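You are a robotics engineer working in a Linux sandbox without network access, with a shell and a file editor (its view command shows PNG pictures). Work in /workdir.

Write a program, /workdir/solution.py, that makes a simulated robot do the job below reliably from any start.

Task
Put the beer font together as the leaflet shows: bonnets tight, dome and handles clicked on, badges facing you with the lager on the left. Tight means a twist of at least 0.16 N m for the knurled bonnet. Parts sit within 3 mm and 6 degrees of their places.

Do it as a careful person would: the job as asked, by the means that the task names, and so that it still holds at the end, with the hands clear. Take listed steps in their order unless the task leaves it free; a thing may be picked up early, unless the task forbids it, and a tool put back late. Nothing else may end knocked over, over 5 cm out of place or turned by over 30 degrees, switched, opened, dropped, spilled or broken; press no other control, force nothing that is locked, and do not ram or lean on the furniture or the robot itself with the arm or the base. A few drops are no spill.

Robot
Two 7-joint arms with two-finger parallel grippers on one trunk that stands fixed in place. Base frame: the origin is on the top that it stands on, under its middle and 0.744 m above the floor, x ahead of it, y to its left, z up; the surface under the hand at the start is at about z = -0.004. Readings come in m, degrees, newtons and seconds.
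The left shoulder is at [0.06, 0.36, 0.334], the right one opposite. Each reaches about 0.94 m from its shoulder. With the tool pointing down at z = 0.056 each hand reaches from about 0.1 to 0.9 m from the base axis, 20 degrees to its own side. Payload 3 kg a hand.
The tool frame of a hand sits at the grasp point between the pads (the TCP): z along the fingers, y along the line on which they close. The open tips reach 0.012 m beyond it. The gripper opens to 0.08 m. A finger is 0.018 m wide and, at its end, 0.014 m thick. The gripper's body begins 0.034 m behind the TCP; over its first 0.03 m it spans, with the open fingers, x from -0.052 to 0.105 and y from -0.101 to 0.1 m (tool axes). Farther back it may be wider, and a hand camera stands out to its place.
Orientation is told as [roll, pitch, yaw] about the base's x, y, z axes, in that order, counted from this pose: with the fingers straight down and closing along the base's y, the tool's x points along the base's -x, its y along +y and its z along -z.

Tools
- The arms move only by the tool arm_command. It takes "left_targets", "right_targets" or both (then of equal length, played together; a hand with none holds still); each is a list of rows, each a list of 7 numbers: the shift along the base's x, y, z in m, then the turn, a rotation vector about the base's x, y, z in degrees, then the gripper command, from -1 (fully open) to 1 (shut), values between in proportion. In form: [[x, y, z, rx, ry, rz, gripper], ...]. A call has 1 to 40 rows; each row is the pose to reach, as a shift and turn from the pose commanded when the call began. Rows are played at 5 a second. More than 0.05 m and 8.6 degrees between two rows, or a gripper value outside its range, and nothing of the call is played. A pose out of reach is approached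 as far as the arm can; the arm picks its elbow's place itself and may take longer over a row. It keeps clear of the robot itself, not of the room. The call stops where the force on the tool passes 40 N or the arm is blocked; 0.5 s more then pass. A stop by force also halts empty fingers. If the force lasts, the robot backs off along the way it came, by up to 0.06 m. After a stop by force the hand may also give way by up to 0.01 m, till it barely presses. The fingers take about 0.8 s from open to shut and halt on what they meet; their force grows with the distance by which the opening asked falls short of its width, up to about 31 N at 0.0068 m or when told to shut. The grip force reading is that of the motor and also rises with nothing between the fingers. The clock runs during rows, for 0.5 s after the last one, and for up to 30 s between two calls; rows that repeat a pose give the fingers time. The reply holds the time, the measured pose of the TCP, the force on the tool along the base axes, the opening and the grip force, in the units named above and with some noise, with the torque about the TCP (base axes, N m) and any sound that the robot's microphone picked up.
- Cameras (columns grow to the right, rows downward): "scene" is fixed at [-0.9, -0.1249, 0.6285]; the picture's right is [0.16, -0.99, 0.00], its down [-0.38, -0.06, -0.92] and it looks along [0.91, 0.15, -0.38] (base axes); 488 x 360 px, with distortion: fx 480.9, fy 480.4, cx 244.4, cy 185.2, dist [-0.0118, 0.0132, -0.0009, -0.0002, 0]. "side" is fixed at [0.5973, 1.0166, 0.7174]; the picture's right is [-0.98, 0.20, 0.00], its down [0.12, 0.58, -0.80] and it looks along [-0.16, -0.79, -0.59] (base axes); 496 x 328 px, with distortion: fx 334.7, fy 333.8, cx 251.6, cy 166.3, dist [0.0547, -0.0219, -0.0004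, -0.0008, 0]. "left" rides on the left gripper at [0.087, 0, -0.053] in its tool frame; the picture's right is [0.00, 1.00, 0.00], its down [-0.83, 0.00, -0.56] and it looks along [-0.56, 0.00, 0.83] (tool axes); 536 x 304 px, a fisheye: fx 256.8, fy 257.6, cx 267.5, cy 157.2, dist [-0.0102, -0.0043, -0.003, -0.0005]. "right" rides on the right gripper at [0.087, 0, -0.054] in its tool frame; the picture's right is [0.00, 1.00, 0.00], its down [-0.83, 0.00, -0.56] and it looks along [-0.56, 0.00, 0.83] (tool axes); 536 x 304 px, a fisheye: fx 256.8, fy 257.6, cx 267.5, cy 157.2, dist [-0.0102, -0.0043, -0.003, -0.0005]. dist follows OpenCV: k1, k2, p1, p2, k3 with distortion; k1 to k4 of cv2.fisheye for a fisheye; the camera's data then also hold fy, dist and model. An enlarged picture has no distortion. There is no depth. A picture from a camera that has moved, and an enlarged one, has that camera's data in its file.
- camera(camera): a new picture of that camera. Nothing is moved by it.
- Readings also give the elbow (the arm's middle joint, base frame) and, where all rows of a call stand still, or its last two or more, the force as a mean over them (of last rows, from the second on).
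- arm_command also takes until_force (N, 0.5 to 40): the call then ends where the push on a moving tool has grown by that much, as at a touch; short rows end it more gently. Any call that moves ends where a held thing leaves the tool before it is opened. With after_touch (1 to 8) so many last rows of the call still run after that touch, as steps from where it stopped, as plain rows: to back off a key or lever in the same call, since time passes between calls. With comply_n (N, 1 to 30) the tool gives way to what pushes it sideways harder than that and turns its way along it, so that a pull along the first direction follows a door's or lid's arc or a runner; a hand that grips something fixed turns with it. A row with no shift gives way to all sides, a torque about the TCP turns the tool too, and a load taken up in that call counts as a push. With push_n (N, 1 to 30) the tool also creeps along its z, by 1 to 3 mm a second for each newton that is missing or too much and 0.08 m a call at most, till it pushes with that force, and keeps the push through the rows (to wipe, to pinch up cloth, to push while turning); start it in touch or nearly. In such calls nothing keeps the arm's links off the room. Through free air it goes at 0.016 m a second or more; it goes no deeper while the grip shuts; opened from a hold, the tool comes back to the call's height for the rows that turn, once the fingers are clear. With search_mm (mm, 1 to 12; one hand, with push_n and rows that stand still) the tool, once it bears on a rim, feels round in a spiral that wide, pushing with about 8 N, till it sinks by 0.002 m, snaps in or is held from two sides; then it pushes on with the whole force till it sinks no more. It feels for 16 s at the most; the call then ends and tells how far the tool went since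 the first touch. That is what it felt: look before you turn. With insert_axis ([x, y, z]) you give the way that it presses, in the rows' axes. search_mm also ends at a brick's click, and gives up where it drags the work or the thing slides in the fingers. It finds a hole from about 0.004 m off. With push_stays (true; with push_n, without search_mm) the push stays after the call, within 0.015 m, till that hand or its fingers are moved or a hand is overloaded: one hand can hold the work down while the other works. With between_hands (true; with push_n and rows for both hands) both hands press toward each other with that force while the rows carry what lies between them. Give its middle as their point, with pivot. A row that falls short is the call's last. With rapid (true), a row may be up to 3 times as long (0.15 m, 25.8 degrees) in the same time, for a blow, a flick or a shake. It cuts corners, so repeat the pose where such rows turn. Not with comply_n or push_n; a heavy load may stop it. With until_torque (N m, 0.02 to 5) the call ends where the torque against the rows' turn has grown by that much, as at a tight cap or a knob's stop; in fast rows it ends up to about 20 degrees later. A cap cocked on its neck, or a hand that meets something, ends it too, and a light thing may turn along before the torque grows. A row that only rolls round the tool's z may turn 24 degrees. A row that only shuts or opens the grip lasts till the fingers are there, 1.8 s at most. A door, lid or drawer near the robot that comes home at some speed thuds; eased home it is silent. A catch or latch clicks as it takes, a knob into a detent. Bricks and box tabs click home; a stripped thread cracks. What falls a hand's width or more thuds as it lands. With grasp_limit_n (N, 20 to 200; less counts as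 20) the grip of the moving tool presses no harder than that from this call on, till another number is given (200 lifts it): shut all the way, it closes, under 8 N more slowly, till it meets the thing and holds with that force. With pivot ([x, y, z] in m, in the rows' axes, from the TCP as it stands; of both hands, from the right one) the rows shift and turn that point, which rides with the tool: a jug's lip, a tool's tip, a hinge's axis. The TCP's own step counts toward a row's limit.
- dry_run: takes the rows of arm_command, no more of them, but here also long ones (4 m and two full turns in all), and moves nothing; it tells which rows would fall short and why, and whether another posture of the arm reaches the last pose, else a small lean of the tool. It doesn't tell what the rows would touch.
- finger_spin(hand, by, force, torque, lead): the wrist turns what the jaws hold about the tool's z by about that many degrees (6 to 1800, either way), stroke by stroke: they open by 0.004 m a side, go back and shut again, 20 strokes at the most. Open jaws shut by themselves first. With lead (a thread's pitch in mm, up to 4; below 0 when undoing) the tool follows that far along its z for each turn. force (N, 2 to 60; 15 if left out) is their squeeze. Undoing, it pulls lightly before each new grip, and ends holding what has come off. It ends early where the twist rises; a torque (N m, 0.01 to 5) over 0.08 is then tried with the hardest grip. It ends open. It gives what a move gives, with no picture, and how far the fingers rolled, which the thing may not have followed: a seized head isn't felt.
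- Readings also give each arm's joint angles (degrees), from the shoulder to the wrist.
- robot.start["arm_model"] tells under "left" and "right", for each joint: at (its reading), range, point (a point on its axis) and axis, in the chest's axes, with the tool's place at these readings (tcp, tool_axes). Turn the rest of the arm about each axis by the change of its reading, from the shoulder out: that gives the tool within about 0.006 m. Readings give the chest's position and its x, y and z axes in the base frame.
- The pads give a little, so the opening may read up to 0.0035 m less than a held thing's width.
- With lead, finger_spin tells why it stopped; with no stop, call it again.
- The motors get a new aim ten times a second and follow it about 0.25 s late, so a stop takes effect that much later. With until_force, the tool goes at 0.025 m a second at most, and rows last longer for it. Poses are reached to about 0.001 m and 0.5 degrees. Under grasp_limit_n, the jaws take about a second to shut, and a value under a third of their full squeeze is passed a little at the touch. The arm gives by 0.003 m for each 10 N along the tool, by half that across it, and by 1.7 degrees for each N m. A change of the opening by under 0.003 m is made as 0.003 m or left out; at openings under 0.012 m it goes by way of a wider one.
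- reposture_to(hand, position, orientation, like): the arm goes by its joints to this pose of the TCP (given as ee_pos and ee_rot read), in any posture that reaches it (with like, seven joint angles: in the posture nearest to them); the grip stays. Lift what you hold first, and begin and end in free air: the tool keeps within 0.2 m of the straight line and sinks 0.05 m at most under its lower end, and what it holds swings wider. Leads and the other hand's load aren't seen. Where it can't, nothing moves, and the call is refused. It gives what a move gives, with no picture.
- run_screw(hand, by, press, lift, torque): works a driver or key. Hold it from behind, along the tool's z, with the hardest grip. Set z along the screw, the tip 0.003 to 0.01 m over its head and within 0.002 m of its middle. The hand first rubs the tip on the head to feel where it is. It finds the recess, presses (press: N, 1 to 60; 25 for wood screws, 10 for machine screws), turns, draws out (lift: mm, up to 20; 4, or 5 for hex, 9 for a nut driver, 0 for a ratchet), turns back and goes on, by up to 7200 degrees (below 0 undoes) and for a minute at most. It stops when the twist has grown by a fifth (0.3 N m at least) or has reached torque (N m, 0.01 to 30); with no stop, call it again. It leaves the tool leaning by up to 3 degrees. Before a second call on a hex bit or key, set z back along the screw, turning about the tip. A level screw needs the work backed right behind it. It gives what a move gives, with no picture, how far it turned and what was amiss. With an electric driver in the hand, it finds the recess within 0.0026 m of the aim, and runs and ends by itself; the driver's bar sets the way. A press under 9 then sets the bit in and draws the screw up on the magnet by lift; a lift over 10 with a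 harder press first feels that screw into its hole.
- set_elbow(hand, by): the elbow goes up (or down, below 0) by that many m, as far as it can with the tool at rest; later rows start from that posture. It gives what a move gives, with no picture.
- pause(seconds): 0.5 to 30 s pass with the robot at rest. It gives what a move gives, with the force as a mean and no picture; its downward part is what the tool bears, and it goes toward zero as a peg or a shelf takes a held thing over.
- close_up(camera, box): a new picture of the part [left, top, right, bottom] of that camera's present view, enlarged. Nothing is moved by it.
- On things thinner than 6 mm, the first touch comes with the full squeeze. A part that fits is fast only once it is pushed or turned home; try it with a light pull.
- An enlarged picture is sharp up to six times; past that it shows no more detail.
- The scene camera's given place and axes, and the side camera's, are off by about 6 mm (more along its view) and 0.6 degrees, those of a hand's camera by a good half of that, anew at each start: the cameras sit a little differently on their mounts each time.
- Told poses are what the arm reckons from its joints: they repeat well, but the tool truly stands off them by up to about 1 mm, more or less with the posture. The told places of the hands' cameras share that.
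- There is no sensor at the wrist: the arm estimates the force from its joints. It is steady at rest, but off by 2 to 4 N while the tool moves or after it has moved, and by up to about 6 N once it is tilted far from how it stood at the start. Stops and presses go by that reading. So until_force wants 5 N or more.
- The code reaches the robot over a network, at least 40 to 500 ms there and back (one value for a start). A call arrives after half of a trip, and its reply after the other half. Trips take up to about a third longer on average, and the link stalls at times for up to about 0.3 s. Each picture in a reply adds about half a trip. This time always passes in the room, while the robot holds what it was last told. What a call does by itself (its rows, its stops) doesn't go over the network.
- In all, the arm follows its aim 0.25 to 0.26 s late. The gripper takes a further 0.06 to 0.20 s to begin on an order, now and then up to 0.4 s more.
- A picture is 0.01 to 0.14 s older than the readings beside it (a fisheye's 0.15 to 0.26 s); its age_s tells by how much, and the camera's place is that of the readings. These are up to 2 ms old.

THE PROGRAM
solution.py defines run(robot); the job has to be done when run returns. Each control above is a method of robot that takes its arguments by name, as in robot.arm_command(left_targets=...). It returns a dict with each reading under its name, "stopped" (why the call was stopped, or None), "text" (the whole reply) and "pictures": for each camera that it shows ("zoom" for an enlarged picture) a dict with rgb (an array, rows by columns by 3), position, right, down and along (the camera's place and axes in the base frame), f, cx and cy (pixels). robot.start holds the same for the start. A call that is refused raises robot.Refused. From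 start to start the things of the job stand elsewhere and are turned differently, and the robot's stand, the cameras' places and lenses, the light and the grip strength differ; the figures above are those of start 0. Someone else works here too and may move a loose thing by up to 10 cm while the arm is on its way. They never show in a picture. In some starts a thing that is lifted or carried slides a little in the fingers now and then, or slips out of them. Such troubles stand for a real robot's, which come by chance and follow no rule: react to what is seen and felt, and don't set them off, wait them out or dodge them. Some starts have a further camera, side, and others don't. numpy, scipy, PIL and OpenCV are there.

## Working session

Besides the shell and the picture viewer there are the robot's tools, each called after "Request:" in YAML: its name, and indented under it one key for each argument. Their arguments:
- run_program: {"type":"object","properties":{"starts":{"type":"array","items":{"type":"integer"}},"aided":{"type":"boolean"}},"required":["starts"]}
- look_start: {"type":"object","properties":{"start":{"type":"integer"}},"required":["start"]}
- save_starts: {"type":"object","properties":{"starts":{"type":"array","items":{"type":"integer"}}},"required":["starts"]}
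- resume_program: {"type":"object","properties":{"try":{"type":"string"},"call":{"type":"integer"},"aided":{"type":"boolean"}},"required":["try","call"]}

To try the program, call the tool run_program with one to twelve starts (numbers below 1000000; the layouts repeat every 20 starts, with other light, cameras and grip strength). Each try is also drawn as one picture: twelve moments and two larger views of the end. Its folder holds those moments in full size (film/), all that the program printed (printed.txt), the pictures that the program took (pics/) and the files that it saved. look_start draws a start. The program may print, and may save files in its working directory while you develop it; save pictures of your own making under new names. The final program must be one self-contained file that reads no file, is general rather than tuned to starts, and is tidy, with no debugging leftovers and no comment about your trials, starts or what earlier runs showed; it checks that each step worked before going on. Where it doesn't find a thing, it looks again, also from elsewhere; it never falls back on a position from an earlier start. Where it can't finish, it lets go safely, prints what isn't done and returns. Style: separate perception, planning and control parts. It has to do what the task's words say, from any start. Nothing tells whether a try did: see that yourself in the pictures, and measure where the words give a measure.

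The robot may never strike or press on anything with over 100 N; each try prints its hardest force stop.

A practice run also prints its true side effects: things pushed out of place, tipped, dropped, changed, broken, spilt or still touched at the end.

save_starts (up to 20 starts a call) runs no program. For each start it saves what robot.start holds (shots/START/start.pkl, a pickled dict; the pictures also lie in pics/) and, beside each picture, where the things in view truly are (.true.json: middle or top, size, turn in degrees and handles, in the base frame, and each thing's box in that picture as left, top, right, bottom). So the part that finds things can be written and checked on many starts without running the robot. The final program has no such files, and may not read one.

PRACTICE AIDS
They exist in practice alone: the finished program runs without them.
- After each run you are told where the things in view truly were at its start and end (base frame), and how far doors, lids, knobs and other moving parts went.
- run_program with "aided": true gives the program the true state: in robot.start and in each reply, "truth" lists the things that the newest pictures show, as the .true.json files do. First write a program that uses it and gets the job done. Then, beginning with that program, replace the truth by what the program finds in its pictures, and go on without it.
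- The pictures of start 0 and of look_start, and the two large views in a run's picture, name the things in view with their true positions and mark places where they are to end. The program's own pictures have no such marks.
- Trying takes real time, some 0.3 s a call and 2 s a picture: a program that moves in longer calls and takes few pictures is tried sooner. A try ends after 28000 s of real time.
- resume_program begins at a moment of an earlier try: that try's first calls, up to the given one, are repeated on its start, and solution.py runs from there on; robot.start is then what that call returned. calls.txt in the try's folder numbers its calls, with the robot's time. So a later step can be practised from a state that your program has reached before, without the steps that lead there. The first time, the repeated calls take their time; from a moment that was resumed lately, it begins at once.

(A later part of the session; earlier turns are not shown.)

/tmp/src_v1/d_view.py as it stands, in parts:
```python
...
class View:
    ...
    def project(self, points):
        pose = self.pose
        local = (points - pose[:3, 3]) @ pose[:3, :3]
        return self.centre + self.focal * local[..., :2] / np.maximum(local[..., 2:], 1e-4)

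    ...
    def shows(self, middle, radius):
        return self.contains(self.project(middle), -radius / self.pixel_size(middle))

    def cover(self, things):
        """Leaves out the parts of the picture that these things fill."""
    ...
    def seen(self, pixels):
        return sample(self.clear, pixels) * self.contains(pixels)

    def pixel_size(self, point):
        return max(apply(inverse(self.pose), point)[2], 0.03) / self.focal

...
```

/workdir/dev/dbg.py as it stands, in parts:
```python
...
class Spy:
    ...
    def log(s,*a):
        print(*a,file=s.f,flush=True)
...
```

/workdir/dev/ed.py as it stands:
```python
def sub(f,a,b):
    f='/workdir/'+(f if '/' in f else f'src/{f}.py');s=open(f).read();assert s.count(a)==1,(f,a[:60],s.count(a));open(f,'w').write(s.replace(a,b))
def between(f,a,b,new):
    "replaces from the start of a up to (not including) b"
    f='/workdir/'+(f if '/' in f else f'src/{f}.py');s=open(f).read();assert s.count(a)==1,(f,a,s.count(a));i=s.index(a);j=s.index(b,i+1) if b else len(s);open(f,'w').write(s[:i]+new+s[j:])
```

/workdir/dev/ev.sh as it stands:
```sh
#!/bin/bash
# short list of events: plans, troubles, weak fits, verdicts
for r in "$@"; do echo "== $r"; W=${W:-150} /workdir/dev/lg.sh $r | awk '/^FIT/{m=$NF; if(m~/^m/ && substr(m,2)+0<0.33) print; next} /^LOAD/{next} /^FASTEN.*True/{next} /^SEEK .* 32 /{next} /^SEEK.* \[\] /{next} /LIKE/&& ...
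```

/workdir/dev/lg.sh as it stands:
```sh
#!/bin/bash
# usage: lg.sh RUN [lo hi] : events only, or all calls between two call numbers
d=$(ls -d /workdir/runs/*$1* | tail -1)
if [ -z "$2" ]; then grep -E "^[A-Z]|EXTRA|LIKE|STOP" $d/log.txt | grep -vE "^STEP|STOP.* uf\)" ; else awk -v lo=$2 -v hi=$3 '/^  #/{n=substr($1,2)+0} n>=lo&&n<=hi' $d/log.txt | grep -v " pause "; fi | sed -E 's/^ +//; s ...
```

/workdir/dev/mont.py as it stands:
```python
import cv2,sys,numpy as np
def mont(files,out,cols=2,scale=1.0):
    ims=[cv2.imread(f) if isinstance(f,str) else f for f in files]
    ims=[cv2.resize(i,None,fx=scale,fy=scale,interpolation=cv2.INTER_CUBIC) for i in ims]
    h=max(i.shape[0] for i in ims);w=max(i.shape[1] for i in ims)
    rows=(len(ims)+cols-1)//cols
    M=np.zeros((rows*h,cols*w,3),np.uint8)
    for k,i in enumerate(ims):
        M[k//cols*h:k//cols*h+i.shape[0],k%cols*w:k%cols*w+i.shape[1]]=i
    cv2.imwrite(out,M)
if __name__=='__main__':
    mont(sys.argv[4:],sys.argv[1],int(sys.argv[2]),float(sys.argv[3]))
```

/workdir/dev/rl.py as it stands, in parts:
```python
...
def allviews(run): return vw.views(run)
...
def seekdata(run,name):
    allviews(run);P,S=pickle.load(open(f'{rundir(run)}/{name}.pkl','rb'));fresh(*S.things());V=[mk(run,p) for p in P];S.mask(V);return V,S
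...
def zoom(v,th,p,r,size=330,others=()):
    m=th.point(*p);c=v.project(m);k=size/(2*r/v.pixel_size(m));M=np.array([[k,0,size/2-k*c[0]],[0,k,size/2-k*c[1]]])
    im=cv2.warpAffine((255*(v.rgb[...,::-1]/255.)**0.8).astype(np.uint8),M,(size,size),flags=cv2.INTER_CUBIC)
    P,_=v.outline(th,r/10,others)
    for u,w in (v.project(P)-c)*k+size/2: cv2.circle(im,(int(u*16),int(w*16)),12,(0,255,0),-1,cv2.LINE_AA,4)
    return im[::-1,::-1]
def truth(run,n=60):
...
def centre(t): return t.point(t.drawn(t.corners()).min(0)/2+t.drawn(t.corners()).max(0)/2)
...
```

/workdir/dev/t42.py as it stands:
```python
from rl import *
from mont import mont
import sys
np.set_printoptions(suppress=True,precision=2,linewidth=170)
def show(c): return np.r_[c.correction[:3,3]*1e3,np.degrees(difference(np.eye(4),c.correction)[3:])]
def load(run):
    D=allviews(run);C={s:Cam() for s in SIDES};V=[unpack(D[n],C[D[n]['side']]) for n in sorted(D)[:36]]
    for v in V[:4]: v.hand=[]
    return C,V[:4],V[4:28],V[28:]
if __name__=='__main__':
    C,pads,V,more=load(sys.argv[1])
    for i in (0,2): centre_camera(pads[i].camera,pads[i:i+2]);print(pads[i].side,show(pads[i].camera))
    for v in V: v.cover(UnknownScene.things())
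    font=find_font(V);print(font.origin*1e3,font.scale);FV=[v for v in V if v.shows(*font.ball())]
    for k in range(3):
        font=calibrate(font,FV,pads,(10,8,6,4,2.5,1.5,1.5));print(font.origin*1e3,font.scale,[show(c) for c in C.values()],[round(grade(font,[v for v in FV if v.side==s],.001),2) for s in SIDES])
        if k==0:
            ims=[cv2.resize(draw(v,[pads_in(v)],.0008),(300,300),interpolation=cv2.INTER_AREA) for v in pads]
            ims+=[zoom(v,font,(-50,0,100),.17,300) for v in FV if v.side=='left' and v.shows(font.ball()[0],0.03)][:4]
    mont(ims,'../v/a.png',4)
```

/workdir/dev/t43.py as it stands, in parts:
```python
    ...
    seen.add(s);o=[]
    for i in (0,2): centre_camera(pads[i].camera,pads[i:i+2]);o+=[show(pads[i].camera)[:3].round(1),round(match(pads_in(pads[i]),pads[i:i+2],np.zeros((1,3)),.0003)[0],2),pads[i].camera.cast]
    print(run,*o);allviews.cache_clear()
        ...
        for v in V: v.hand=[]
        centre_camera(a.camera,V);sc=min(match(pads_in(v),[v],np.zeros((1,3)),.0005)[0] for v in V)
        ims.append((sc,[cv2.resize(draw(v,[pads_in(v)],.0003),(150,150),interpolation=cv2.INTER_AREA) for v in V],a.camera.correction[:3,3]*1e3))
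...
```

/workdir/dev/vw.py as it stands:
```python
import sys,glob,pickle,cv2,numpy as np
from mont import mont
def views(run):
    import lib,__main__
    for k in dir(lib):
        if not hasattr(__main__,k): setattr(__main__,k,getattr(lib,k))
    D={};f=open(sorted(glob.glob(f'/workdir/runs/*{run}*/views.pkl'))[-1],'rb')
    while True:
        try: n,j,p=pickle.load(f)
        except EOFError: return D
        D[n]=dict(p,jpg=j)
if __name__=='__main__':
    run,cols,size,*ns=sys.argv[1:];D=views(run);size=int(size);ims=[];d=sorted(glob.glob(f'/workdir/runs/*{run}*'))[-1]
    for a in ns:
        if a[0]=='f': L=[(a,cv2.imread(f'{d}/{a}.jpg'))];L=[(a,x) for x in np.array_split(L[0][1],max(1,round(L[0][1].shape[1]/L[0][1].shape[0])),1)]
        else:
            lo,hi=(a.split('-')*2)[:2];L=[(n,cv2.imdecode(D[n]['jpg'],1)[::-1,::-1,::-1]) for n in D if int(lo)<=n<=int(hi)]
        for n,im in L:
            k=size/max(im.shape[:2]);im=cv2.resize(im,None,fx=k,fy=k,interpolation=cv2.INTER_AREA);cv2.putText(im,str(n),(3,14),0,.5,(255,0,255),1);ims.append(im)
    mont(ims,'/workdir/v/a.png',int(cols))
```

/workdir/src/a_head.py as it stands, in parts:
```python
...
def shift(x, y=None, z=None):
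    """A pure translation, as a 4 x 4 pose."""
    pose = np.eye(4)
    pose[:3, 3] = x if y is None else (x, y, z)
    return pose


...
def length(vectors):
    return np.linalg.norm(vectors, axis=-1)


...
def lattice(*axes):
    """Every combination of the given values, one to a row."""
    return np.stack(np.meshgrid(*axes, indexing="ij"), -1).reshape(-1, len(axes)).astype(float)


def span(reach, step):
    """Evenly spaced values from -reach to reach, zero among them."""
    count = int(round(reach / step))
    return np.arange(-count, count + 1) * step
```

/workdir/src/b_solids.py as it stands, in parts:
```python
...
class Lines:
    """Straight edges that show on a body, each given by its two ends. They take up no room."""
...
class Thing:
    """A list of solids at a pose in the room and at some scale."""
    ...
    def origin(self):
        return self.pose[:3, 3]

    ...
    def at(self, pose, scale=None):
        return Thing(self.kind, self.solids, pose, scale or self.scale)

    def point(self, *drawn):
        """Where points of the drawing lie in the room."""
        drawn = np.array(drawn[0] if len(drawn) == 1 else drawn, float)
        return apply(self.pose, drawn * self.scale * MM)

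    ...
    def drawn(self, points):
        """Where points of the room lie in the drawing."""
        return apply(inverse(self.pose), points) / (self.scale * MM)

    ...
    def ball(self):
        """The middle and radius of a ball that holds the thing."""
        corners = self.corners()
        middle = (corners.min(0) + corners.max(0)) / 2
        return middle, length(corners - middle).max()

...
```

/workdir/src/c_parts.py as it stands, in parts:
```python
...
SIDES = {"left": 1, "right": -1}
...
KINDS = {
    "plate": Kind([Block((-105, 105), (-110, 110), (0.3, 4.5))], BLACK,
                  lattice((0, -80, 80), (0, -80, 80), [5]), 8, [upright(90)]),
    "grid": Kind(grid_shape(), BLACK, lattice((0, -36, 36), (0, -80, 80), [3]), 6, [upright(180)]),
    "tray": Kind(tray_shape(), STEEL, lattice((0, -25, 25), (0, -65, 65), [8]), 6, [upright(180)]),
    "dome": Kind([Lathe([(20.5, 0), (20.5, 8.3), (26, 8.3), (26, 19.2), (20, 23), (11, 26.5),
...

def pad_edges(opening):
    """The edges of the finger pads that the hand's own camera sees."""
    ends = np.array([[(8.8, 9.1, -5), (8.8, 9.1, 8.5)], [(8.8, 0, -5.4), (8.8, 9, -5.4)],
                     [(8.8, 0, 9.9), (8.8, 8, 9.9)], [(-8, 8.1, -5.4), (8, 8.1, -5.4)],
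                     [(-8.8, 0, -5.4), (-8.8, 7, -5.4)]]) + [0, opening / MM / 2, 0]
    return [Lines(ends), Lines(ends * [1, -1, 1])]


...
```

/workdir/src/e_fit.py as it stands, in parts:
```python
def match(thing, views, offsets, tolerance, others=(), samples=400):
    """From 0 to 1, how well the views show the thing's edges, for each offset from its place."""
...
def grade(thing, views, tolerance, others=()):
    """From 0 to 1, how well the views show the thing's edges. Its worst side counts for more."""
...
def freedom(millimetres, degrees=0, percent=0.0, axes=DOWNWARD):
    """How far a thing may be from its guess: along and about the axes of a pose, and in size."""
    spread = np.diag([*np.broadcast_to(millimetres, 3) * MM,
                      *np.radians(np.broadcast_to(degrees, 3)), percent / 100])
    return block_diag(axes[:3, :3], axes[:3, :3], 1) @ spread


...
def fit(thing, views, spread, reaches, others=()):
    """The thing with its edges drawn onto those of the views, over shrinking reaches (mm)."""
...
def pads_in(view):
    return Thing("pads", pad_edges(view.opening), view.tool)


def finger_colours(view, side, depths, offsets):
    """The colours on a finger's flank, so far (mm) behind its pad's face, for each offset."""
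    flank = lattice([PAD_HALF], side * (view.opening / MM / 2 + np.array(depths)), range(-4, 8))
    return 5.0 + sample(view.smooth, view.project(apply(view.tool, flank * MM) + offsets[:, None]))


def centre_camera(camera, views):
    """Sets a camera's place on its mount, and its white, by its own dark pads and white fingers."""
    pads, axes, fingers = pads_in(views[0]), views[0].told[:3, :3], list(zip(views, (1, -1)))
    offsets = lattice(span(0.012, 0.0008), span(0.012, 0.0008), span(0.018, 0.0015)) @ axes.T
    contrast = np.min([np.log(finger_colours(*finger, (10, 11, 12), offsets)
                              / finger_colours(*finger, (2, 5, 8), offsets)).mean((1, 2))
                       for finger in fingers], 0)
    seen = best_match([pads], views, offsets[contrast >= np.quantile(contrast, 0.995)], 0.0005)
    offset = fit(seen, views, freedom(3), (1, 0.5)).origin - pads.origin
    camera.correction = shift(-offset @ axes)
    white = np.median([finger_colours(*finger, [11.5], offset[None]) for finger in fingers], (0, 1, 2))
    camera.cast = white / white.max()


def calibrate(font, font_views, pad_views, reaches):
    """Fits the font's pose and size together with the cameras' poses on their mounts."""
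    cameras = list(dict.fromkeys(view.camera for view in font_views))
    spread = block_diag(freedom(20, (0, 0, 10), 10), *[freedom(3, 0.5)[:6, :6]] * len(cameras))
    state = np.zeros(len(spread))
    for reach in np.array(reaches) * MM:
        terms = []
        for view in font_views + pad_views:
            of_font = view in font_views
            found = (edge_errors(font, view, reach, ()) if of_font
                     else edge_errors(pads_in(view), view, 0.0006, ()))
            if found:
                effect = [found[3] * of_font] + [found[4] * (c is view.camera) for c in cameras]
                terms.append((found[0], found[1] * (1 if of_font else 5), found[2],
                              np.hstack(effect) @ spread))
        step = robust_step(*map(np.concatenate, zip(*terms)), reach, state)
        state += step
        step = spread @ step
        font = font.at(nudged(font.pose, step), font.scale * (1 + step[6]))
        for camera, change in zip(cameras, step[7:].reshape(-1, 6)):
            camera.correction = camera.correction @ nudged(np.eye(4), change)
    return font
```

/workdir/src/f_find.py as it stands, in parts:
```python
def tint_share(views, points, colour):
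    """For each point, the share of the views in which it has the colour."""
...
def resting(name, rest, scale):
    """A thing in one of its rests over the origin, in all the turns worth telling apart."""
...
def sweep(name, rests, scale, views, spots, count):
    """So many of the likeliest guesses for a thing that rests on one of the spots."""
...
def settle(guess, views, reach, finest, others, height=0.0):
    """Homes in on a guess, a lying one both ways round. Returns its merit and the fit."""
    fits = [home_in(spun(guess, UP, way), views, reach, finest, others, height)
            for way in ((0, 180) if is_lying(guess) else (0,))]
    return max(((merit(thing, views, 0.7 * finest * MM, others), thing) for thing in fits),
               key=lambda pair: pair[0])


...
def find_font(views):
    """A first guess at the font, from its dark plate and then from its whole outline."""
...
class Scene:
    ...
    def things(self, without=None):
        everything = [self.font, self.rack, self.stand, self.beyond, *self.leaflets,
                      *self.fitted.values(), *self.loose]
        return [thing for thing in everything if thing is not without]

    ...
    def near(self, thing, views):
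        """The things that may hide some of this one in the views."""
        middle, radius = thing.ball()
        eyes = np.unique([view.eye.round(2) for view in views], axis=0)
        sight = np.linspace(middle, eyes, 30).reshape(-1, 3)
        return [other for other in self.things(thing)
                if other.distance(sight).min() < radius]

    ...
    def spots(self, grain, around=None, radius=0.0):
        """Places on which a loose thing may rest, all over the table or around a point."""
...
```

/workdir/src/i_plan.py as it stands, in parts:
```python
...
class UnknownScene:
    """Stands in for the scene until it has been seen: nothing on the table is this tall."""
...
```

View /workdir/v/a.png

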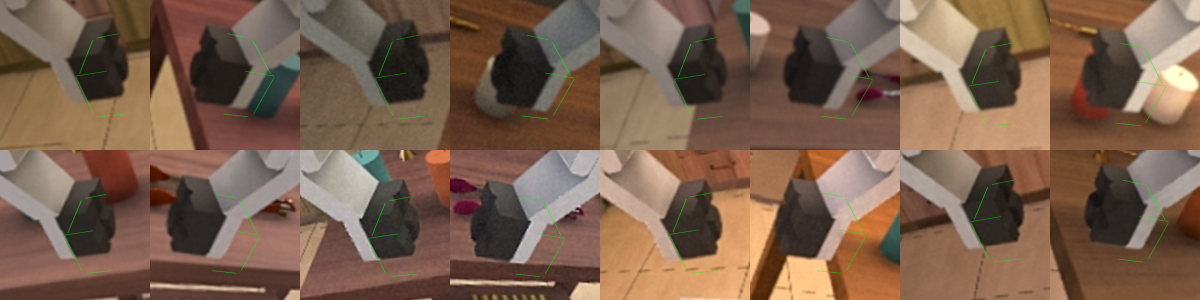

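```bash
cd /workdir/dev; python3 - <<'E'
from ed import *
between('e_fit','def centre_camera','def calibrate','''def pad_match(view, side, offsets):
    """For each offset, how well a view shows the edges of a dark pad on a white finger."""
    white, dark = (finger_colours(view, side, depths, offsets) for depths in ((10, 12), (3, 8)))
    pad = Thing("pad", [pad_edges(view.opening, side)], view.tool)
    return match(pad, [view], offsets, 0.0008) + 0.3 * np.log(white / dark).mean((1, 2))


def centre_camera(camera, views):
    """Sets a camera's place on its mount, and its white, by a view of each of its fingers."""
    pads, axes, fingers = pads_in(views[0]), views[0].told[:3, :3], list(zip(views, (1, -1)))
    offsets = lattice(span(0.012, 0.0008), span(0.012, 0.0008), span(0.018, 0.0015)) @ axes.T
    offset = offsets[np.min([pad_match(*finger, offsets) for finger in fingers], 0).argmax()]
    offset = fit(pads.at(shift(offset) @ pads.pose), views, freedom(3), (1, 0.5)).origin - pads.origin
    camera.correction = shift(-offset @ axes)
    white = np.median([finger_colours(*finger, [11.5], offset[None]) for finger in fingers], (0, 1, 2))
    camera.cast = white / white.max()


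''')
sub('e_fit','pad_edges(view.opening), view.tool)','[pad_edges(view.opening, side) for side in (1, -1)], view.tool)')
sub('c_parts','''def pad_edges(opening):
    """The edges of the finger pads that the hand's own camera sees."""''','''def pad_edges(opening, side):
    """The edges of a finger's pad that the hand's own camera sees."""''')
sub('c_parts','return [Lines(ends), Lines(ends * [1, -1, 1])]','return Lines(ends * [1, side, 1])')
E
sed -i 's/round(match(pads_in(pads\[i\]),pads\[i:i+2\],np.zeros((1,3)),.0003)\[0\],2),pads\[i\].camera.cast/np.array([pad_match(v,s,np.zeros((1,3)))[0] for v,s in zip(pads[i:i+2],(1,-1))])/; s/min(match(pads_in(v),\[v\],np.zeros((1,3)),.0005)\[0\] for v in V)/min(pad_match(v,s,np.zeros((1,3)))[0] for v,s in zip(V,(1,-1)))/' t43.py; python3 t43.py
```

```text
033_start24 [-2.1  0.5 -6.8] [0.87 1.  ] [-4.1  0.2  2.7] [1.   1.06]
033_start23 [4.1 1.8 2.7] [0.91 1.01] [ 0.7 -0.  -2.8] [1.07 1.09]
033_start22 [ 0.1 -2.3 -7.6] [1.05 1.04] [ 1.5  2.  -2.8] [0.9  0.93]
033_start20 [ 3.8  0.2 -7.7] [1.03 1.05] [-0.7  0.5 -2.8] [0.94 1.02]
030_start21 [-1.4  1.6 -3.3] [1.06 1.04] [0.5 1.1 5.7] [0.74 1.  ]
030_start19 [ 4.2  0.4 -4.2] [0.9  0.67] [-0.5 -1.4 -6.6] [1.07 1.02]
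030_start17 [-2.8 -1.9  0.6] [1.08 0.93] [ 2.   1.2 -2. ] [0.98 0.97]
029_start18 [ 1.2 -1.2  3.1] [1.07 1.02] [ 1.4  0.8 -4. ] [0.98 1.03]
029_start16 [ 0.1 -0.4  3.1] [1.02 1.09] [-2.7  2.7  5.2] [1.03 1.09]
026_start15 [ 3.9  0.1 -2.3] [1.08 1.04] [-0.4 -0.5  4.1] [0.98 0.97]
026_start14 [ 3.1 -0.3  6.6] [0.92 1.02] [ 0.9  1.  -1.2] [1.11 1.04]
026_start13 [-1.9  3.8 -2.7] [0.88 1.02] [ 0.2 -3.8 -3. ] [1.1  1.05]
025_start12 [ 12.    7.2 -18. ] [0.04 0.07] [ -6.2  -7.1 -14. ] [ 0.76 -0.04]
022_start11 [12.   3.4 10.5] [0.06 0.  ] [-12.3  -6.8 -15.7] [ 0.2  -0.28]
017_start2 [ 0.7  1.3 -1.3] [1.   0.91] [-1.7 -0.1 -0. ] [0.97 0.91]
016_start9 [12.  8. -9.] [ 0.02 -0.  ] [ 10.8  12.  -12. ] [-0.23  0.  ]
[-0.13 -0.13 -0.13 -0.13 -0.12 -0.07 -0.06 -0.06 -0.05 -0.05 -0.03 -0.02 -0.02 -0.01 -0.    0.01  0.03  0.03  0.04  0.04  0.06  0.08  0.09  0.09  0.11  0.12  0.12  0.12
  0.13  0.16  0.18  0.19  0.2   0.21  0.21  0.21  0.21  0.22  0.23  0.23  0.23  0.24  0.26  0.27  0.27  0.28  0.28  0.28  0.29  0.3   0.3   0.32  0.33  0.33  0.34  0.34
  0.36  0.36  0.38  0.4   0.41  0.41  0.44  0.47  0.48  0.48  0.49  0.5   0.56  0.57  0.58  0.61  0.65  0.66  0.68  0.71  0.72  0.75  0.83  0.85  0.89  0.91  1.    1.  ] [2.65 2.28 3.77] [ 0.07  0.28 -0.32] [6.79 6.51 9.14]
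```

View /workdir/v/a.png

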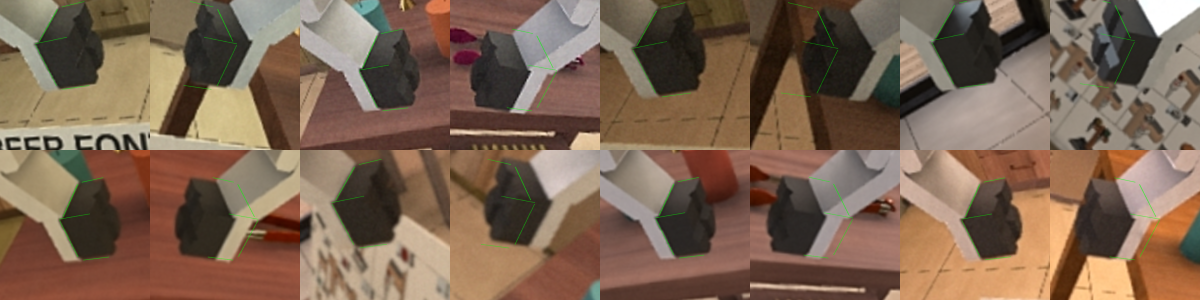

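```bash
cd /workdir/dev; cat > t44.py <<'E'
from t42 import *
for run in '033_start24 033_start23 033_start22 033_start20 030_start21 030_start19 030_start17 029_start18 029_start16 026_start15 026_start14 026_start13 023_start12'.split()[int(sys.argv[1])::2]:
    C,pads,V,more=load(run)
    for i in (0,2): centre_camera(pads[i].camera,pads[i:i+2])
    for v in V: v.cover(UnknownScene.things())
    font=find_font(V);FV=[v for v in V if v.shows(*font.ball())];x=[x for x in truth(run) if 'grid' in x['name'] or 'dome' in x['name']]
    o=[]
    for k in range(2):
        f0=font;font=calibrate(font,FV,pads,(10,8,6,4,2.5,1.5,1.5));o+=[((font.origin-f0.origin)*1e3).round(1),round(font.scale,3),np.array([round(grade(font,[v for v in FV if v.side==s],.001),2) for s in SIDES])]
    print(run,*o,round(font.origin[2]*1e3,1),[y['foot_top_z'][0] for y in x]);allviews.cache_clear()
E
python3 t44.py 0 > o0.txt & python3 t44.py 1 > o1.txt; wait; cat o0.txt o1.txt; ./ev.sh 033_start23 033_start24 | cut -c1-140
```

```text
033_start24 [-2.3 -1.2  2.6] 0.936 [0.54 0.57] [ 0. -0. -0.] 0.936 [0.54 0.57] -10.4 [-0.01, -0.01]
033_start22 [ 0.7  0.4 -9. ] 1.074 [0.49 0.54] [ 0.  0. -0.] 1.074 [0.49 0.54] -6.1 [-0.006, -0.006]
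030_start21 [-1.5 -2.   0.4] 1.016 [0.49 0.52] [ 0. -0. -0.] 1.016 [0.49 0.52] -4.6 [-0.004, -0.004]
030_start17 [ 0.5 -2.3 -6.8] 1.081 [0.55 0.53] [ 0.  0. -0.] 1.081 [0.55 0.53] -3.8 [-0.003, -0.003]
029_start16 [-0.6  0.3  2.8] 0.939 [0.56 0.6 ] [-0.  0.  0.] 0.939 [0.56 0.6 ] -2.2 [-0.001, -0.001]
026_start14 [ 2.1 -0.5 -5. ] 0.958 [0.54 0.61] [ 0.  0. -0.] 0.958 [0.54 0.61] -2.0 [-0.002, -0.002]
033_start23 [ 2.1 -0.2 -2.5] 1.068 [0.55 0.59] [ 0. -0. -0.] 1.068 [0.55 0.59] -7.5 [-0.006, -0.006]
033_start20 [-1.5  0.1  8.8] 1.006 [0.57 0.55] [-0.  0.  0.] 1.006 [0.57 0.55] -4.2 [-0.004, -0.004]
030_start19 [-0.2 -0.5  3.8] 1.027 [0.52 0.5 ] [-0.  0.  0.] 1.027 [0.52 0.5 ] -9.2 [-0.009, -0.009]
029_start18 [-0.6 -0.5 -4.2] 0.989 [0.54 0.58] [-0.  0.  0.] 0.989 [0.54 0.58] -9.2 [-0.009, -0.009]
026_start15 [-2.1 -0.9  5.3] 0.938 [0.58 0.57] [-0. -0.  0.] 0.938 [0.58 0.57] -7.7 [-0.007, -0.007]
026_start13 [ 1.   1.9 -5.5] 0.986 [0.47 0.49] [-0.  0.  0.] 0.986 [0.47 0.49] -10.5 [-0.01, -0.01]
== 033_start23
CHOOSE @66 drip tray (left,tilt,30,1.99,0.03,0.017) 3s
ENTER drip tray True [-0.38 -0.16 -2.16] T[-0.5 0. 2.]
SEEN drip tray (True,[-0.25,1.17,-0.39],T[-0.9 -1.4 0.1])
CHOOSE @109 drip grid (right,tilt,40,1.6,1.49,0.031) 2s
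FIT7 check_load grid [-0.38 0.79 2.04] [1.42 0.1 0.88] s0.983 g-0.03>0.28 m0.32
FIT9 check_load grid [-0.19 0.05 0.44] [-0.19 0.03 -0.08] s0.986 g0.02>0.25 m0.18
#146 r 3x[0.0,0.0,0.0] push_n=10 search_mm=4 insert_axis=[0,0,-1] [309.4,141.1,50.1] F [0.7,-0.2,-1.4] w 16.0 36.2  STOP row 3 (right hand):
ENTER drip grid False [0.6 -0.44 30.37] T[-5.3 0.2 -5.6]
FIT10 check_load grid [0.17 0.79 -4.9] [-0.17 0.27 -1.17] s1.007 g-0.02>0.15 m0.20
#154 r 3x[0.0,0.0,0.0] push_n=10 search_mm=4 insert_axis=[0,0,-1] [310.5,140.9,44.2] F [0.8,-0.3,-2.0] w 16.0 36.3  STOP row 3 (right hand):
ENTER drip grid False [0.6 -0.06 30.54] T[-2.3 1.8 -7.8]
SETBACK the drip grid does not go in
FIT11 check_load grid [0.38 2.7 0.46] [-1. -0.76 2.5] s1.008 g0.01>0.19 m0.24
CHOOSE @177 drip grid (left,tilt,40,1.6,0.34,0.031) 9s
FIT13 inspect grid [-5.13 -3.43 2.92] [1.41 -0.37 -0.24] s1.000 g0.04>0.12 m0.25
FIT16 check_load grid [0.07 0.26 -0.03] [0.01 -0.05 0.21] s1.002 g0.31>0.38 m0.29
#212 l 3x[0.0,0.0,0.0] push_n=10 search_mm=4 insert_axis=[0,0,-1] [305.5,142.7,39.9] F [-0.9,-0.3,-0.5] w 16.0 36.5  STOP row 3 (left hand):
ENTER drip grid True [-2. 1.62 -2.02] T[-0.6 0.7 1.8]
SEEN drip grid (True,[-1.32,0.73,0.12],T[-0.2 0.6 -0.5])
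CHOOSE @223 left seal (left,tilt,0,0.0,0.52,0.03) 1s
ENTER left seal True [0.44 0.59 -0.08] T[1.6 1.3 -0.6]
FIT22 seen_on_seat seal [1.55 0.02 -0.08] [0.49 2.26 -0.02] s1.000 g0.02>0.12 m0.12
SEEN left seal (True,[-0.,0.,0.],T[1.1 0.9 -24.7])
SEEK piston 8 [(0.15,[377.0,15.0,8.0],0.07)] 4s
SEEK piston 24 [(0.16,[-59.0,60.0,-1.0],-0.11)] 18s
SEEK piston 8 [(0.13,[402.0,265.0,2.0],-0.04)] 4s
SEEK piston 8 [(0.17,[359.0,265.0,9.0],0.05)] 4s
SEEK piston 8 [(0.45,[543.0,-130.0,22.0],1.0)] 3s
CHOOSE @350 left piston (right,tilt,0,0.0,0.0,0.027) 1s
FIT24 check_load piston [13.48 0.04 6.99] [-0.13 23.94 0.03] s1.000 g-0.06>-0.01 m-0.01
FIT26 check_load piston [1.98 0.18 -4.95] [0.14 5.87 -0.01] s0.998 g-0.04>0.03 m0.02
#378 r 3x[0.0,0.0,0.0] push_n=10 search_mm=4 insert_axis=[0,0,-1] [356.9,211.5,251.1] F [-2.8,0.9,1.3] w 11.8 36.3  STOP row 3 (right hand):
ENTER left piston True [5.53 5.17 -3.64] T[-6.3 -5.2 1.8]
SEEN left piston (False,[7.4,-0.09,3.12],T[-8.5 0. -3.4])
MEND piston right 0.0 0.08384284503849912
SEEN left piston (False,[5.23,-0.5,1.36],T[-7. -0.1 -1.7])
SETBACK the left piston is not in its place
CHOOSE @396 left piston (right,tilt,0,0.0,0.07,0.027) 1s
FIT30 inspect piston [13.04 3.8 2.] [-2.49 -1.24 -0.06] s1.000 g-0.08>0.28 m0.26
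FIT31 check_load piston [-14.19 0.02 -12.45] [-0.28 -48.05 -0.12] s0.999 g-0.08>0.02 m0.01
FIT33 check_load piston [-13.48 -0. -12.7] [-0.02 -44.49 -0.01] s1.003 g-0.04>0.02 m-0.01
#419 r 3x[0.0,0.0,0.0] push_n=10 search_mm=4 insert_axis=[0,0,-1] [354.6,210.6,248.2] F [-2.1,1.8,0.7] w 12.2 36.3  STOP row 3 (right hand):
ENTER left piston True [4.1 3.39 -5.08] T[-4.1 -4. 3.3]
#422 r 18x[0.0,0.0,-28.0] uf=29 [354.3,210.6,246.6] F [-1.0,1.1,1.1] w 12.5 35.3  STOP row 7 (right hand): the force on the tool passed its 
FIT34 seen_on_seat piston [4.25 5.64 -1.63] [-0.72 -2.19 -0.02] s1.000 g-0.01>0.30 m0.30
SEEN left piston (False,[5.93,-2.35,1.55],T[-7.1 1.3 -1.7])
MEND piston right 0.0 0.08369699173489725
SEEN left piston (False,[5.61,-0.08,1.65],T[-7.5 -0.7 -2.2])
SETBACK the left piston is not in its place
CHOOSE @436 left piston (right,tilt,0,0.0,0.07,0.027) 1s
FIT37 inspect piston [15.5 4.72 -1.86] [-1.61 -2.19 0.01] s1.000 g0.05>0.33 m0.30
FIT38 check_load piston [-16.83 -0.4 -10.9] [-0.1 -47.89 -0.04] s0.998 g-0.08>-0.04 m-0.08
FIT40 check_load piston [11.12 0.01 -10.43] [-0.21 33.1 0.06] s1.002 g-0.06>0.06 m0.03
#459 r 3x[0.0,0.0,0.0] push_n=10 search_mm=4 insert_axis=[0,0,-1] [352.9,210.2,270.6] F [-0.9,-0.7,5.5] w 11.8 36.0  EXTRA {the right tool w
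ENTER left piston True [6.26 6.84 -0.07] T[6.9 4.1 17.7]
FIT41 seen_on_seat piston [0.59 -4.87 -3.16] [-0.18 -0.13 0.] s1.000 g-0.03>0.08 m0.08
SEEN left piston None
MEND piston right 0.0 0.08100022545264007
FIT43 seen_on_seat piston [-0.08 0.36 0.2] [-0.07 -0.05 -0.] s1.000 g-0.01>-0.01 m-0.01
SEEN left piston None
SETBACK the left piston is not in its place
SEEK piston 8 [(0.21,[494.0,286.0,19.0],1.0)] 3s
SEEK piston 24 [(0.43,[511.0,290.0,3.0],-0.09)] 13s
SHIFT piston 11.735703393315847 (left,(5.2),[0.39,0.4,0.])
CHOOSE @533 left piston (left,tilt,-90,5.2,0.9,0.03) 16s
CHOOSE @560 left piston (left,tilt,-60,2.75,0.12,0.027) 2s
SETBACK the piston lies otherwise than it seemed
SHIFT piston 8.145608966827979 (left,(2.75),[0.37,0.42,0.])
CHOOSE @567 left piston (left,tilt,-60,2.75,0.31,0.027) 16s
#590 l 3x[0.0,0.0,0.0] push_n=10 search_mm=4 insert_axis=[0,0,-1] [349.3,221.1,241.3] F [-2.9,-0.1,1.2] w 11.5 36.2  STOP row 3 (left hand):
ENTER left piston True [-0. 4.07 3.56] T[-0.8 -2.4 4.1] tilt 10/1
SEEN left piston (False,[0.25,1.98,6.59],T[-1. -0.7 -0.2])
CHOOSE @600 left bonnet (left,tilt,20,2.5,0.09,0.05) 3s
#625 l 3x[0.0,0.0,0.0] push_n=10 search_mm=4 insert_axis=[0,0,-1] [349.7,204.2,239.7] F [-1.4,-0.9,0.1] w 34.9 35.9  STOP row 3 (left hand):
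ENTER left bonnet True [-1.13 -1.69 8.81] T[0.2 -1.2 0.7]
FASTEN left bonnet False
SEEN left bonnet (False,[-0.44,0.12,3.32],T[0.3 -1.1 -0.4])
MEND bonnet right 0.0 1.746574227664705
FIT59 seen_on_seat bonnet [3.88 4.51 -0.94] [1.8 1.07 0.] s1.000 g-0.04>0.17 m0.17
SEEN left bonnet None
SETBACK the left bonnet is not in its place
SEEK bonnet 8 [(0.29,[309.0,225.0,44.0],-0.05)] 3s
SEEK bonnet 24 [(0.23,[-66.0,42.0,10.0],-0.07)] 19s
CHOOSE @701 left bonnet (left,tilt,-10,1.88,1.5,0.05) 8s
REFUSED reposture_to left [-42. -15. 48. 119. -17. 95. -150.] [0.48 0.37 0.41] it found no way there; nothing moved
#732 l 3x[0.0,0.0,0.0] push_n=10 search_mm=4 insert_axis=[0,0,-1] [348.2,204.3,246.5] F [2.2,-1.2,-2.8] w 35.2 34.8  STOP row 3 (left hand):
ENTER left bonnet False [-0.61 -0.58 65.1] T[0.2 0.6 1.4]
FIT64 check_load bonnet [-0.06 0.27 -1.17] [-0.05 0.09 0.01] s1.008 g0.12>0.39 m0.32
#739 l 3x[0.0,0.0,0.0] push_n=10 search_mm=4 insert_axis=[0,0,-1] [349.5,203.8,246.6] F [0.3,3.1,-2.1] w 34.9 34.3  STOP row 3 (left hand): 
ENTER left bonnet False [-0.55 -0.55 64.63] T[0.1 1.6 -0.1]
SETBACK the left bonnet does not go in
CHOOSE @753 left bonnet (left,tilt,10,1.25,0.25,0.05) 2s
#778 l 3x[0.0,0.0,0.0] push_n=10 search_mm=4 insert_axis=[0,0,-1] [350.0,208.8,247.6] F [-1.2,-5.4,-0.4] w 34.9 36.0  STOP row 3 (left hand)
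ENTER left bonnet False [-0.16 0.12 65.58] T[1.3 -2.4 3.]
#785 l 3x[0.0,0.0,0.0] push_n=10 search_mm=4 insert_axis=[0,0,-1] [346.4,205.8,245.3] F [0.2,1.0,-2.0] w 34.9 36.0  STOP row 3 (left hand): 
ENTER left bonnet False [-0.6 -0.64 64.89] T[0.8 -1.7 -0.3]
SETBACK the left bonnet does not go in
SETBACK the left arm has no room
SETBACK the left arm has no room
== 033_start24
CHOOSE @66 drip tray (right,tilt,0,0.0,0.42,0.017) 4s
SETBACK stopped in row 2 (right hand): the force on the tool changed by as much as was asked; the commanded pose now lies on the rows line,a
CHOOSE @119 drip tray (right,tilt,0,0.0,0.03,0.017) 2s
SETBACK stopped in row 2 (right hand): the force on the tool changed by as much as was asked; the commanded pose now lies on the rows line,a
SHIFT tray 6.584026142778668 (right,(0.0),[0.19,0.21,-0.01])
CHOOSE @166 drip tray (right,tilt,0,0.0,0.14,0.017) 18s
SETBACK stopped in row 2 (right hand): the force on the tool changed by as much as was asked; the commanded pose now lies on the rows line,a
SHIFT tray 6.3069783354322135 (right,(0.3333333333333333),[0.19,0.21,-0.01])
CHOOSE @213 drip tray (right,tilt,0,0.33,0.14,0.017) 21s
#227 r 4x[-0.1,-0.1,40.0] [187.2,164.8,84.5] F [-0.1,-0.4,-0.1] w 0.0 25.2  STOP row 4 (right hand): the held thing left the tool; the comma
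SETBACK stopped in row 4 (right hand): the held thing left the tool; the commanded pose is now the measured one
SETBACK the tray has slipped out of the fingers
SEEK tray 8 [(0.64,[162.0,170.0,-1.0],1.0)] 4s
SHIFT tray 6.554633754136542 (right,(0.0),[0.19,0.21,-0.01])
CHOOSE @247 drip tray (left,tilt,0,0.0,4.03,0.017) 23s
SETBACK the tray lies otherwise than it seemed
SHIFT tray 6.589096604318518 (right,(0.0),[0.19,0.21,-0.01])
CHOOSE @257 drip tray (right,tilt,0,0.0,0.03,0.017) 15s
CHOOSE @294 drip tray (left,tilt,45,2.42,0.7,0.017) 10s
SETBACK the fingers meet something
SHIFT tray 6.577603868311268 (right,(0.42857142857142855),[0.28,0.36,-0.01])
CHOOSE @311 drip tray (right,tilt,30,1.99,0.47,0.017) 18s
REFUSED reposture_to right [-35. 40. 104. 143. -126. -30. -65.] [0.04 0.06 0.4] it found no way there; nothing moved
SETBACK stopped in row 1 (right hand): the force on the tool changed by as much as was asked; the commanded pose now lies on the rows line,a
SHIFT tray 6.725109224106907 (right,(0.75),[0.28,0.36,-0.01])
CHOOSE @373 drip tray (right,tilt,-30,2.85,1.1,0.017) 18s
SETBACK stopped in row 2 (right hand): the force on the tool changed by as much as was asked; the commanded pose now lies on the rows line,a
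FIT36 check_load tray [0.08 -0.29 -0.41] [-0.77 -0.12 -0.14] s1.016 g0.41>0.43 m0.31
SHIFT tray 6.738374396331787 (right,(0.75),[0.28,0.36,-0.01])
CHOOSE @427 drip tray (right,tilt,0,0.75,0.05,0.017) 16s
CHOOSE @456 drip tray (left,tilt,45,2.42,0.35,0.017) 8s
SETBACK the fingers meet somethingTraceback (most recent call last):
  File "/workdir/dev/t44.py", line 6, in <module>
    font=find_font(V);FV=[v for v in V if v.shows(*font.ball())];x=[x for x in truth(run) if 'grid' in x['name'] or 'dome' in x['name']]
  File "/workdir/src/f_find.py", line 184, in find_font
    for plate in sweep("plate", KINDS["plate"].rests, 1.0, views, spots, 2)
                 ~~~~~^^^^^^^^^^^^^^^^^^^^^^^^^^^^^^^^^^^^^^^^^^^^^^^^^^^^^
  File "/workdir/src/f_find.py", line 37, in sweep
    likely = spots[tint_share(views, spots + height, kind.colour) > 0.34]
                   ~~~~~~~~~~^^^^^^^^^^^^^^^^^^^^^^^^^^^^^^^^^^^^
  File "/workdir/src/f_find.py", line 8, in tint_share
    hits, seen = sum((view.tinted(points, colour) for view in views if view.shows(middle, radius)),
                 ~~~^^^^^^^^^^^^^^^^^^^^^^^^^^^^^^^^^^^^^^^^^^^^^^^^^^^^^^^^^^^^^^^^^^^^^^^^^^^^^^^
                     np.zeros((2, len(points))))
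                     ^^^^^^^^^^^^^^^^^^^^^^^^^^^
  File "/workdir/src/f_find.py", line 8, in <genexpr>
    hits, seen = sum((view.tinted(points, colour) for view in views if view.shows(middle, radius)),
                      ~~~~~~~~~~~^^^^^^^^^^^^^^^^
  File "/workdir/src/d_view.py", line 96, in tinted
    red, green, blue = ((5.0 + sample(self.smooth, pixels[seen])) / self.camera.cast).T
                                                                    ^^^^^^^^^^^^^^^^
AttributeError: 'Cam' object has no attribute 'cast'
```

```bash
cd /workdir/dev; grep "^SEEK" ../runs/033_start24/log.txt | head -9 | cut -c1-150; cat > t40.py <<'E'
from rl import *
from mont import mont
import sys
np.set_printoptions(suppress=True,precision=2)
run,nm,kind=sys.argv[1:4];V,S=seekdata(run,nm);near=np.array(eval(sys.argv[4]))
x=min([x for x in truth(run) if kind in x['name']],key=lambda x:length(x['centre'][:2]-near));print(x,S.font.scale,S.table,S.font.drawn(x['centre']))
S.loose=[t for t in S.loose if t.kind!=kind]
R=[]
for g in resting(kind,KINDS[kind].rests[int(x['tilt']>45)],S.font.scale):
    g=g.at(shift(x['centre']-centre(g))@g.pose);o=S.near(g,V);R.append(settle(g,V,.004,1.3,o))
m,t=max(R,key=lambda r:r[0]);print(m,grade(t,V,.0009,o),(centre(t)-x['centre'])*1e3,t.axis,tint_share(V,t.point(KINDS[kind].probes),KINDS[kind].colour))
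W=sorted([v for v in V if v.shows(t.ball()[0],-.01) and v.seen(v.project(t.ball()[0])[None])[0]],key=lambda v:v.pixel_size(t.origin))
print([round(grade(t,[v],.0009,o),2) for v in W])
print([(round(match(g,V,np.zeros((1,3)),KINDS[kind].grain)[0],2),(centre(g)*1e3).round()) for g in sweep(kind,KINDS[kind].rests[:2],S.font.scale,V,S.spots(KINDS[kind].grain),12)+[t]])
mont([zoom(v,t,t.drawn(centre(t)),t.ball()[1]*1.4,250,o) for v in W][:10],'../v/a.png',5)
E
python3 t40.py 033_start24 seek66_hand handle .256,.018
```

```text
SEEK grid 32 [(0.36, [158.0, -225.0, -2.0], 1.0)] 27s
SEEK tray 32 [(0.36, [145.0, 190.0, 1.0], 1.0)] 18s
SEEK dome 32 [(0.59, [389.0, 214.0, 2.0], 1.0)] 6s
SEEK lager badge 32 [(0.54, [304.0, -188.0, 25.0], 1.0)] 4s
SEEK cider badge 32 [(0.56, [295.0, -281.0, 24.0], 1.0)] 6s
SEEK seal 32 [(0.78, [342.0, 298.0, -7.0], 1.0), (0.75, [138.0, 5.0, -6.0], 1.0)] 4s
SEEK bonnet 32 [(0.49, [536.0, 25.0, -4.0], 1.0), (0.44, [403.0, 328.0, -4.0], 1.0)] 5s
SEEK piston 32 [(0.49, [446.0, -33.0, 13.0], 1.0), (0.49, [514.0, -27.0, 13.0], 1.0)] 23s
SEEK handle 32 [(0.41, [433.0, -183.0, -0.0], 0.02)] 21s
{'name': 'black tap handle', 'centre': [0.256, 0.018, 0.007], 'size': [0.024, 0.024, 0.067], 'yaw': -3.0, 'tilt': 87, 'foot_top_z': [-0.012, 0.025]} 0.9353275069832436 -0.010388838281189056 [-125.44  -25.14   18.59]
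0.352525658851421 0.352525658851421 [ 0.36 -0.08  0.01] [-0.01 -1.    0.04] [0.97 0.97 0.97 0.97 0.96]
[np.float64(0.39), np.float64(0.33), np.float64(0.47), np.float64(0.37), np.float64(0.3), np.float64(0.37), np.float64(0.23), np.float64(0.33), np.float64(0.38), np.float64(0.18), np.float64(0.21), np.float64(0.34), np.float64(0.34)]
[(np.float64(0.53), array([-63., 266.,   1.])), (np.float64(0.48), array([ 434., -182.,    1.])), (np.float64(0.47), array([ -63., -266.,    1.])), (np.float64(0.41), array([ -28., -266.,    1.])), (np.float64(0.4), array([ -14., -266.,    1.])), (np.float64(0.39), array([-49., 266.,   1.])), (np.float64(0.4), array([-32., 266.,   1.])), (np.float64(0.37), array([ -42., -266.,    1.])), (np.float64(0.37), array([  -0., -266.,    1.])), (np.float64(0.36), array([-18., 266.,   1.])), (np.float64(0.29), array([ 231., -217.,    4.])), (np.float64(0.3), array([ 126., -273.,    1.])), (np.float64(0.29), array([256.,  18.,   7.]))]
```

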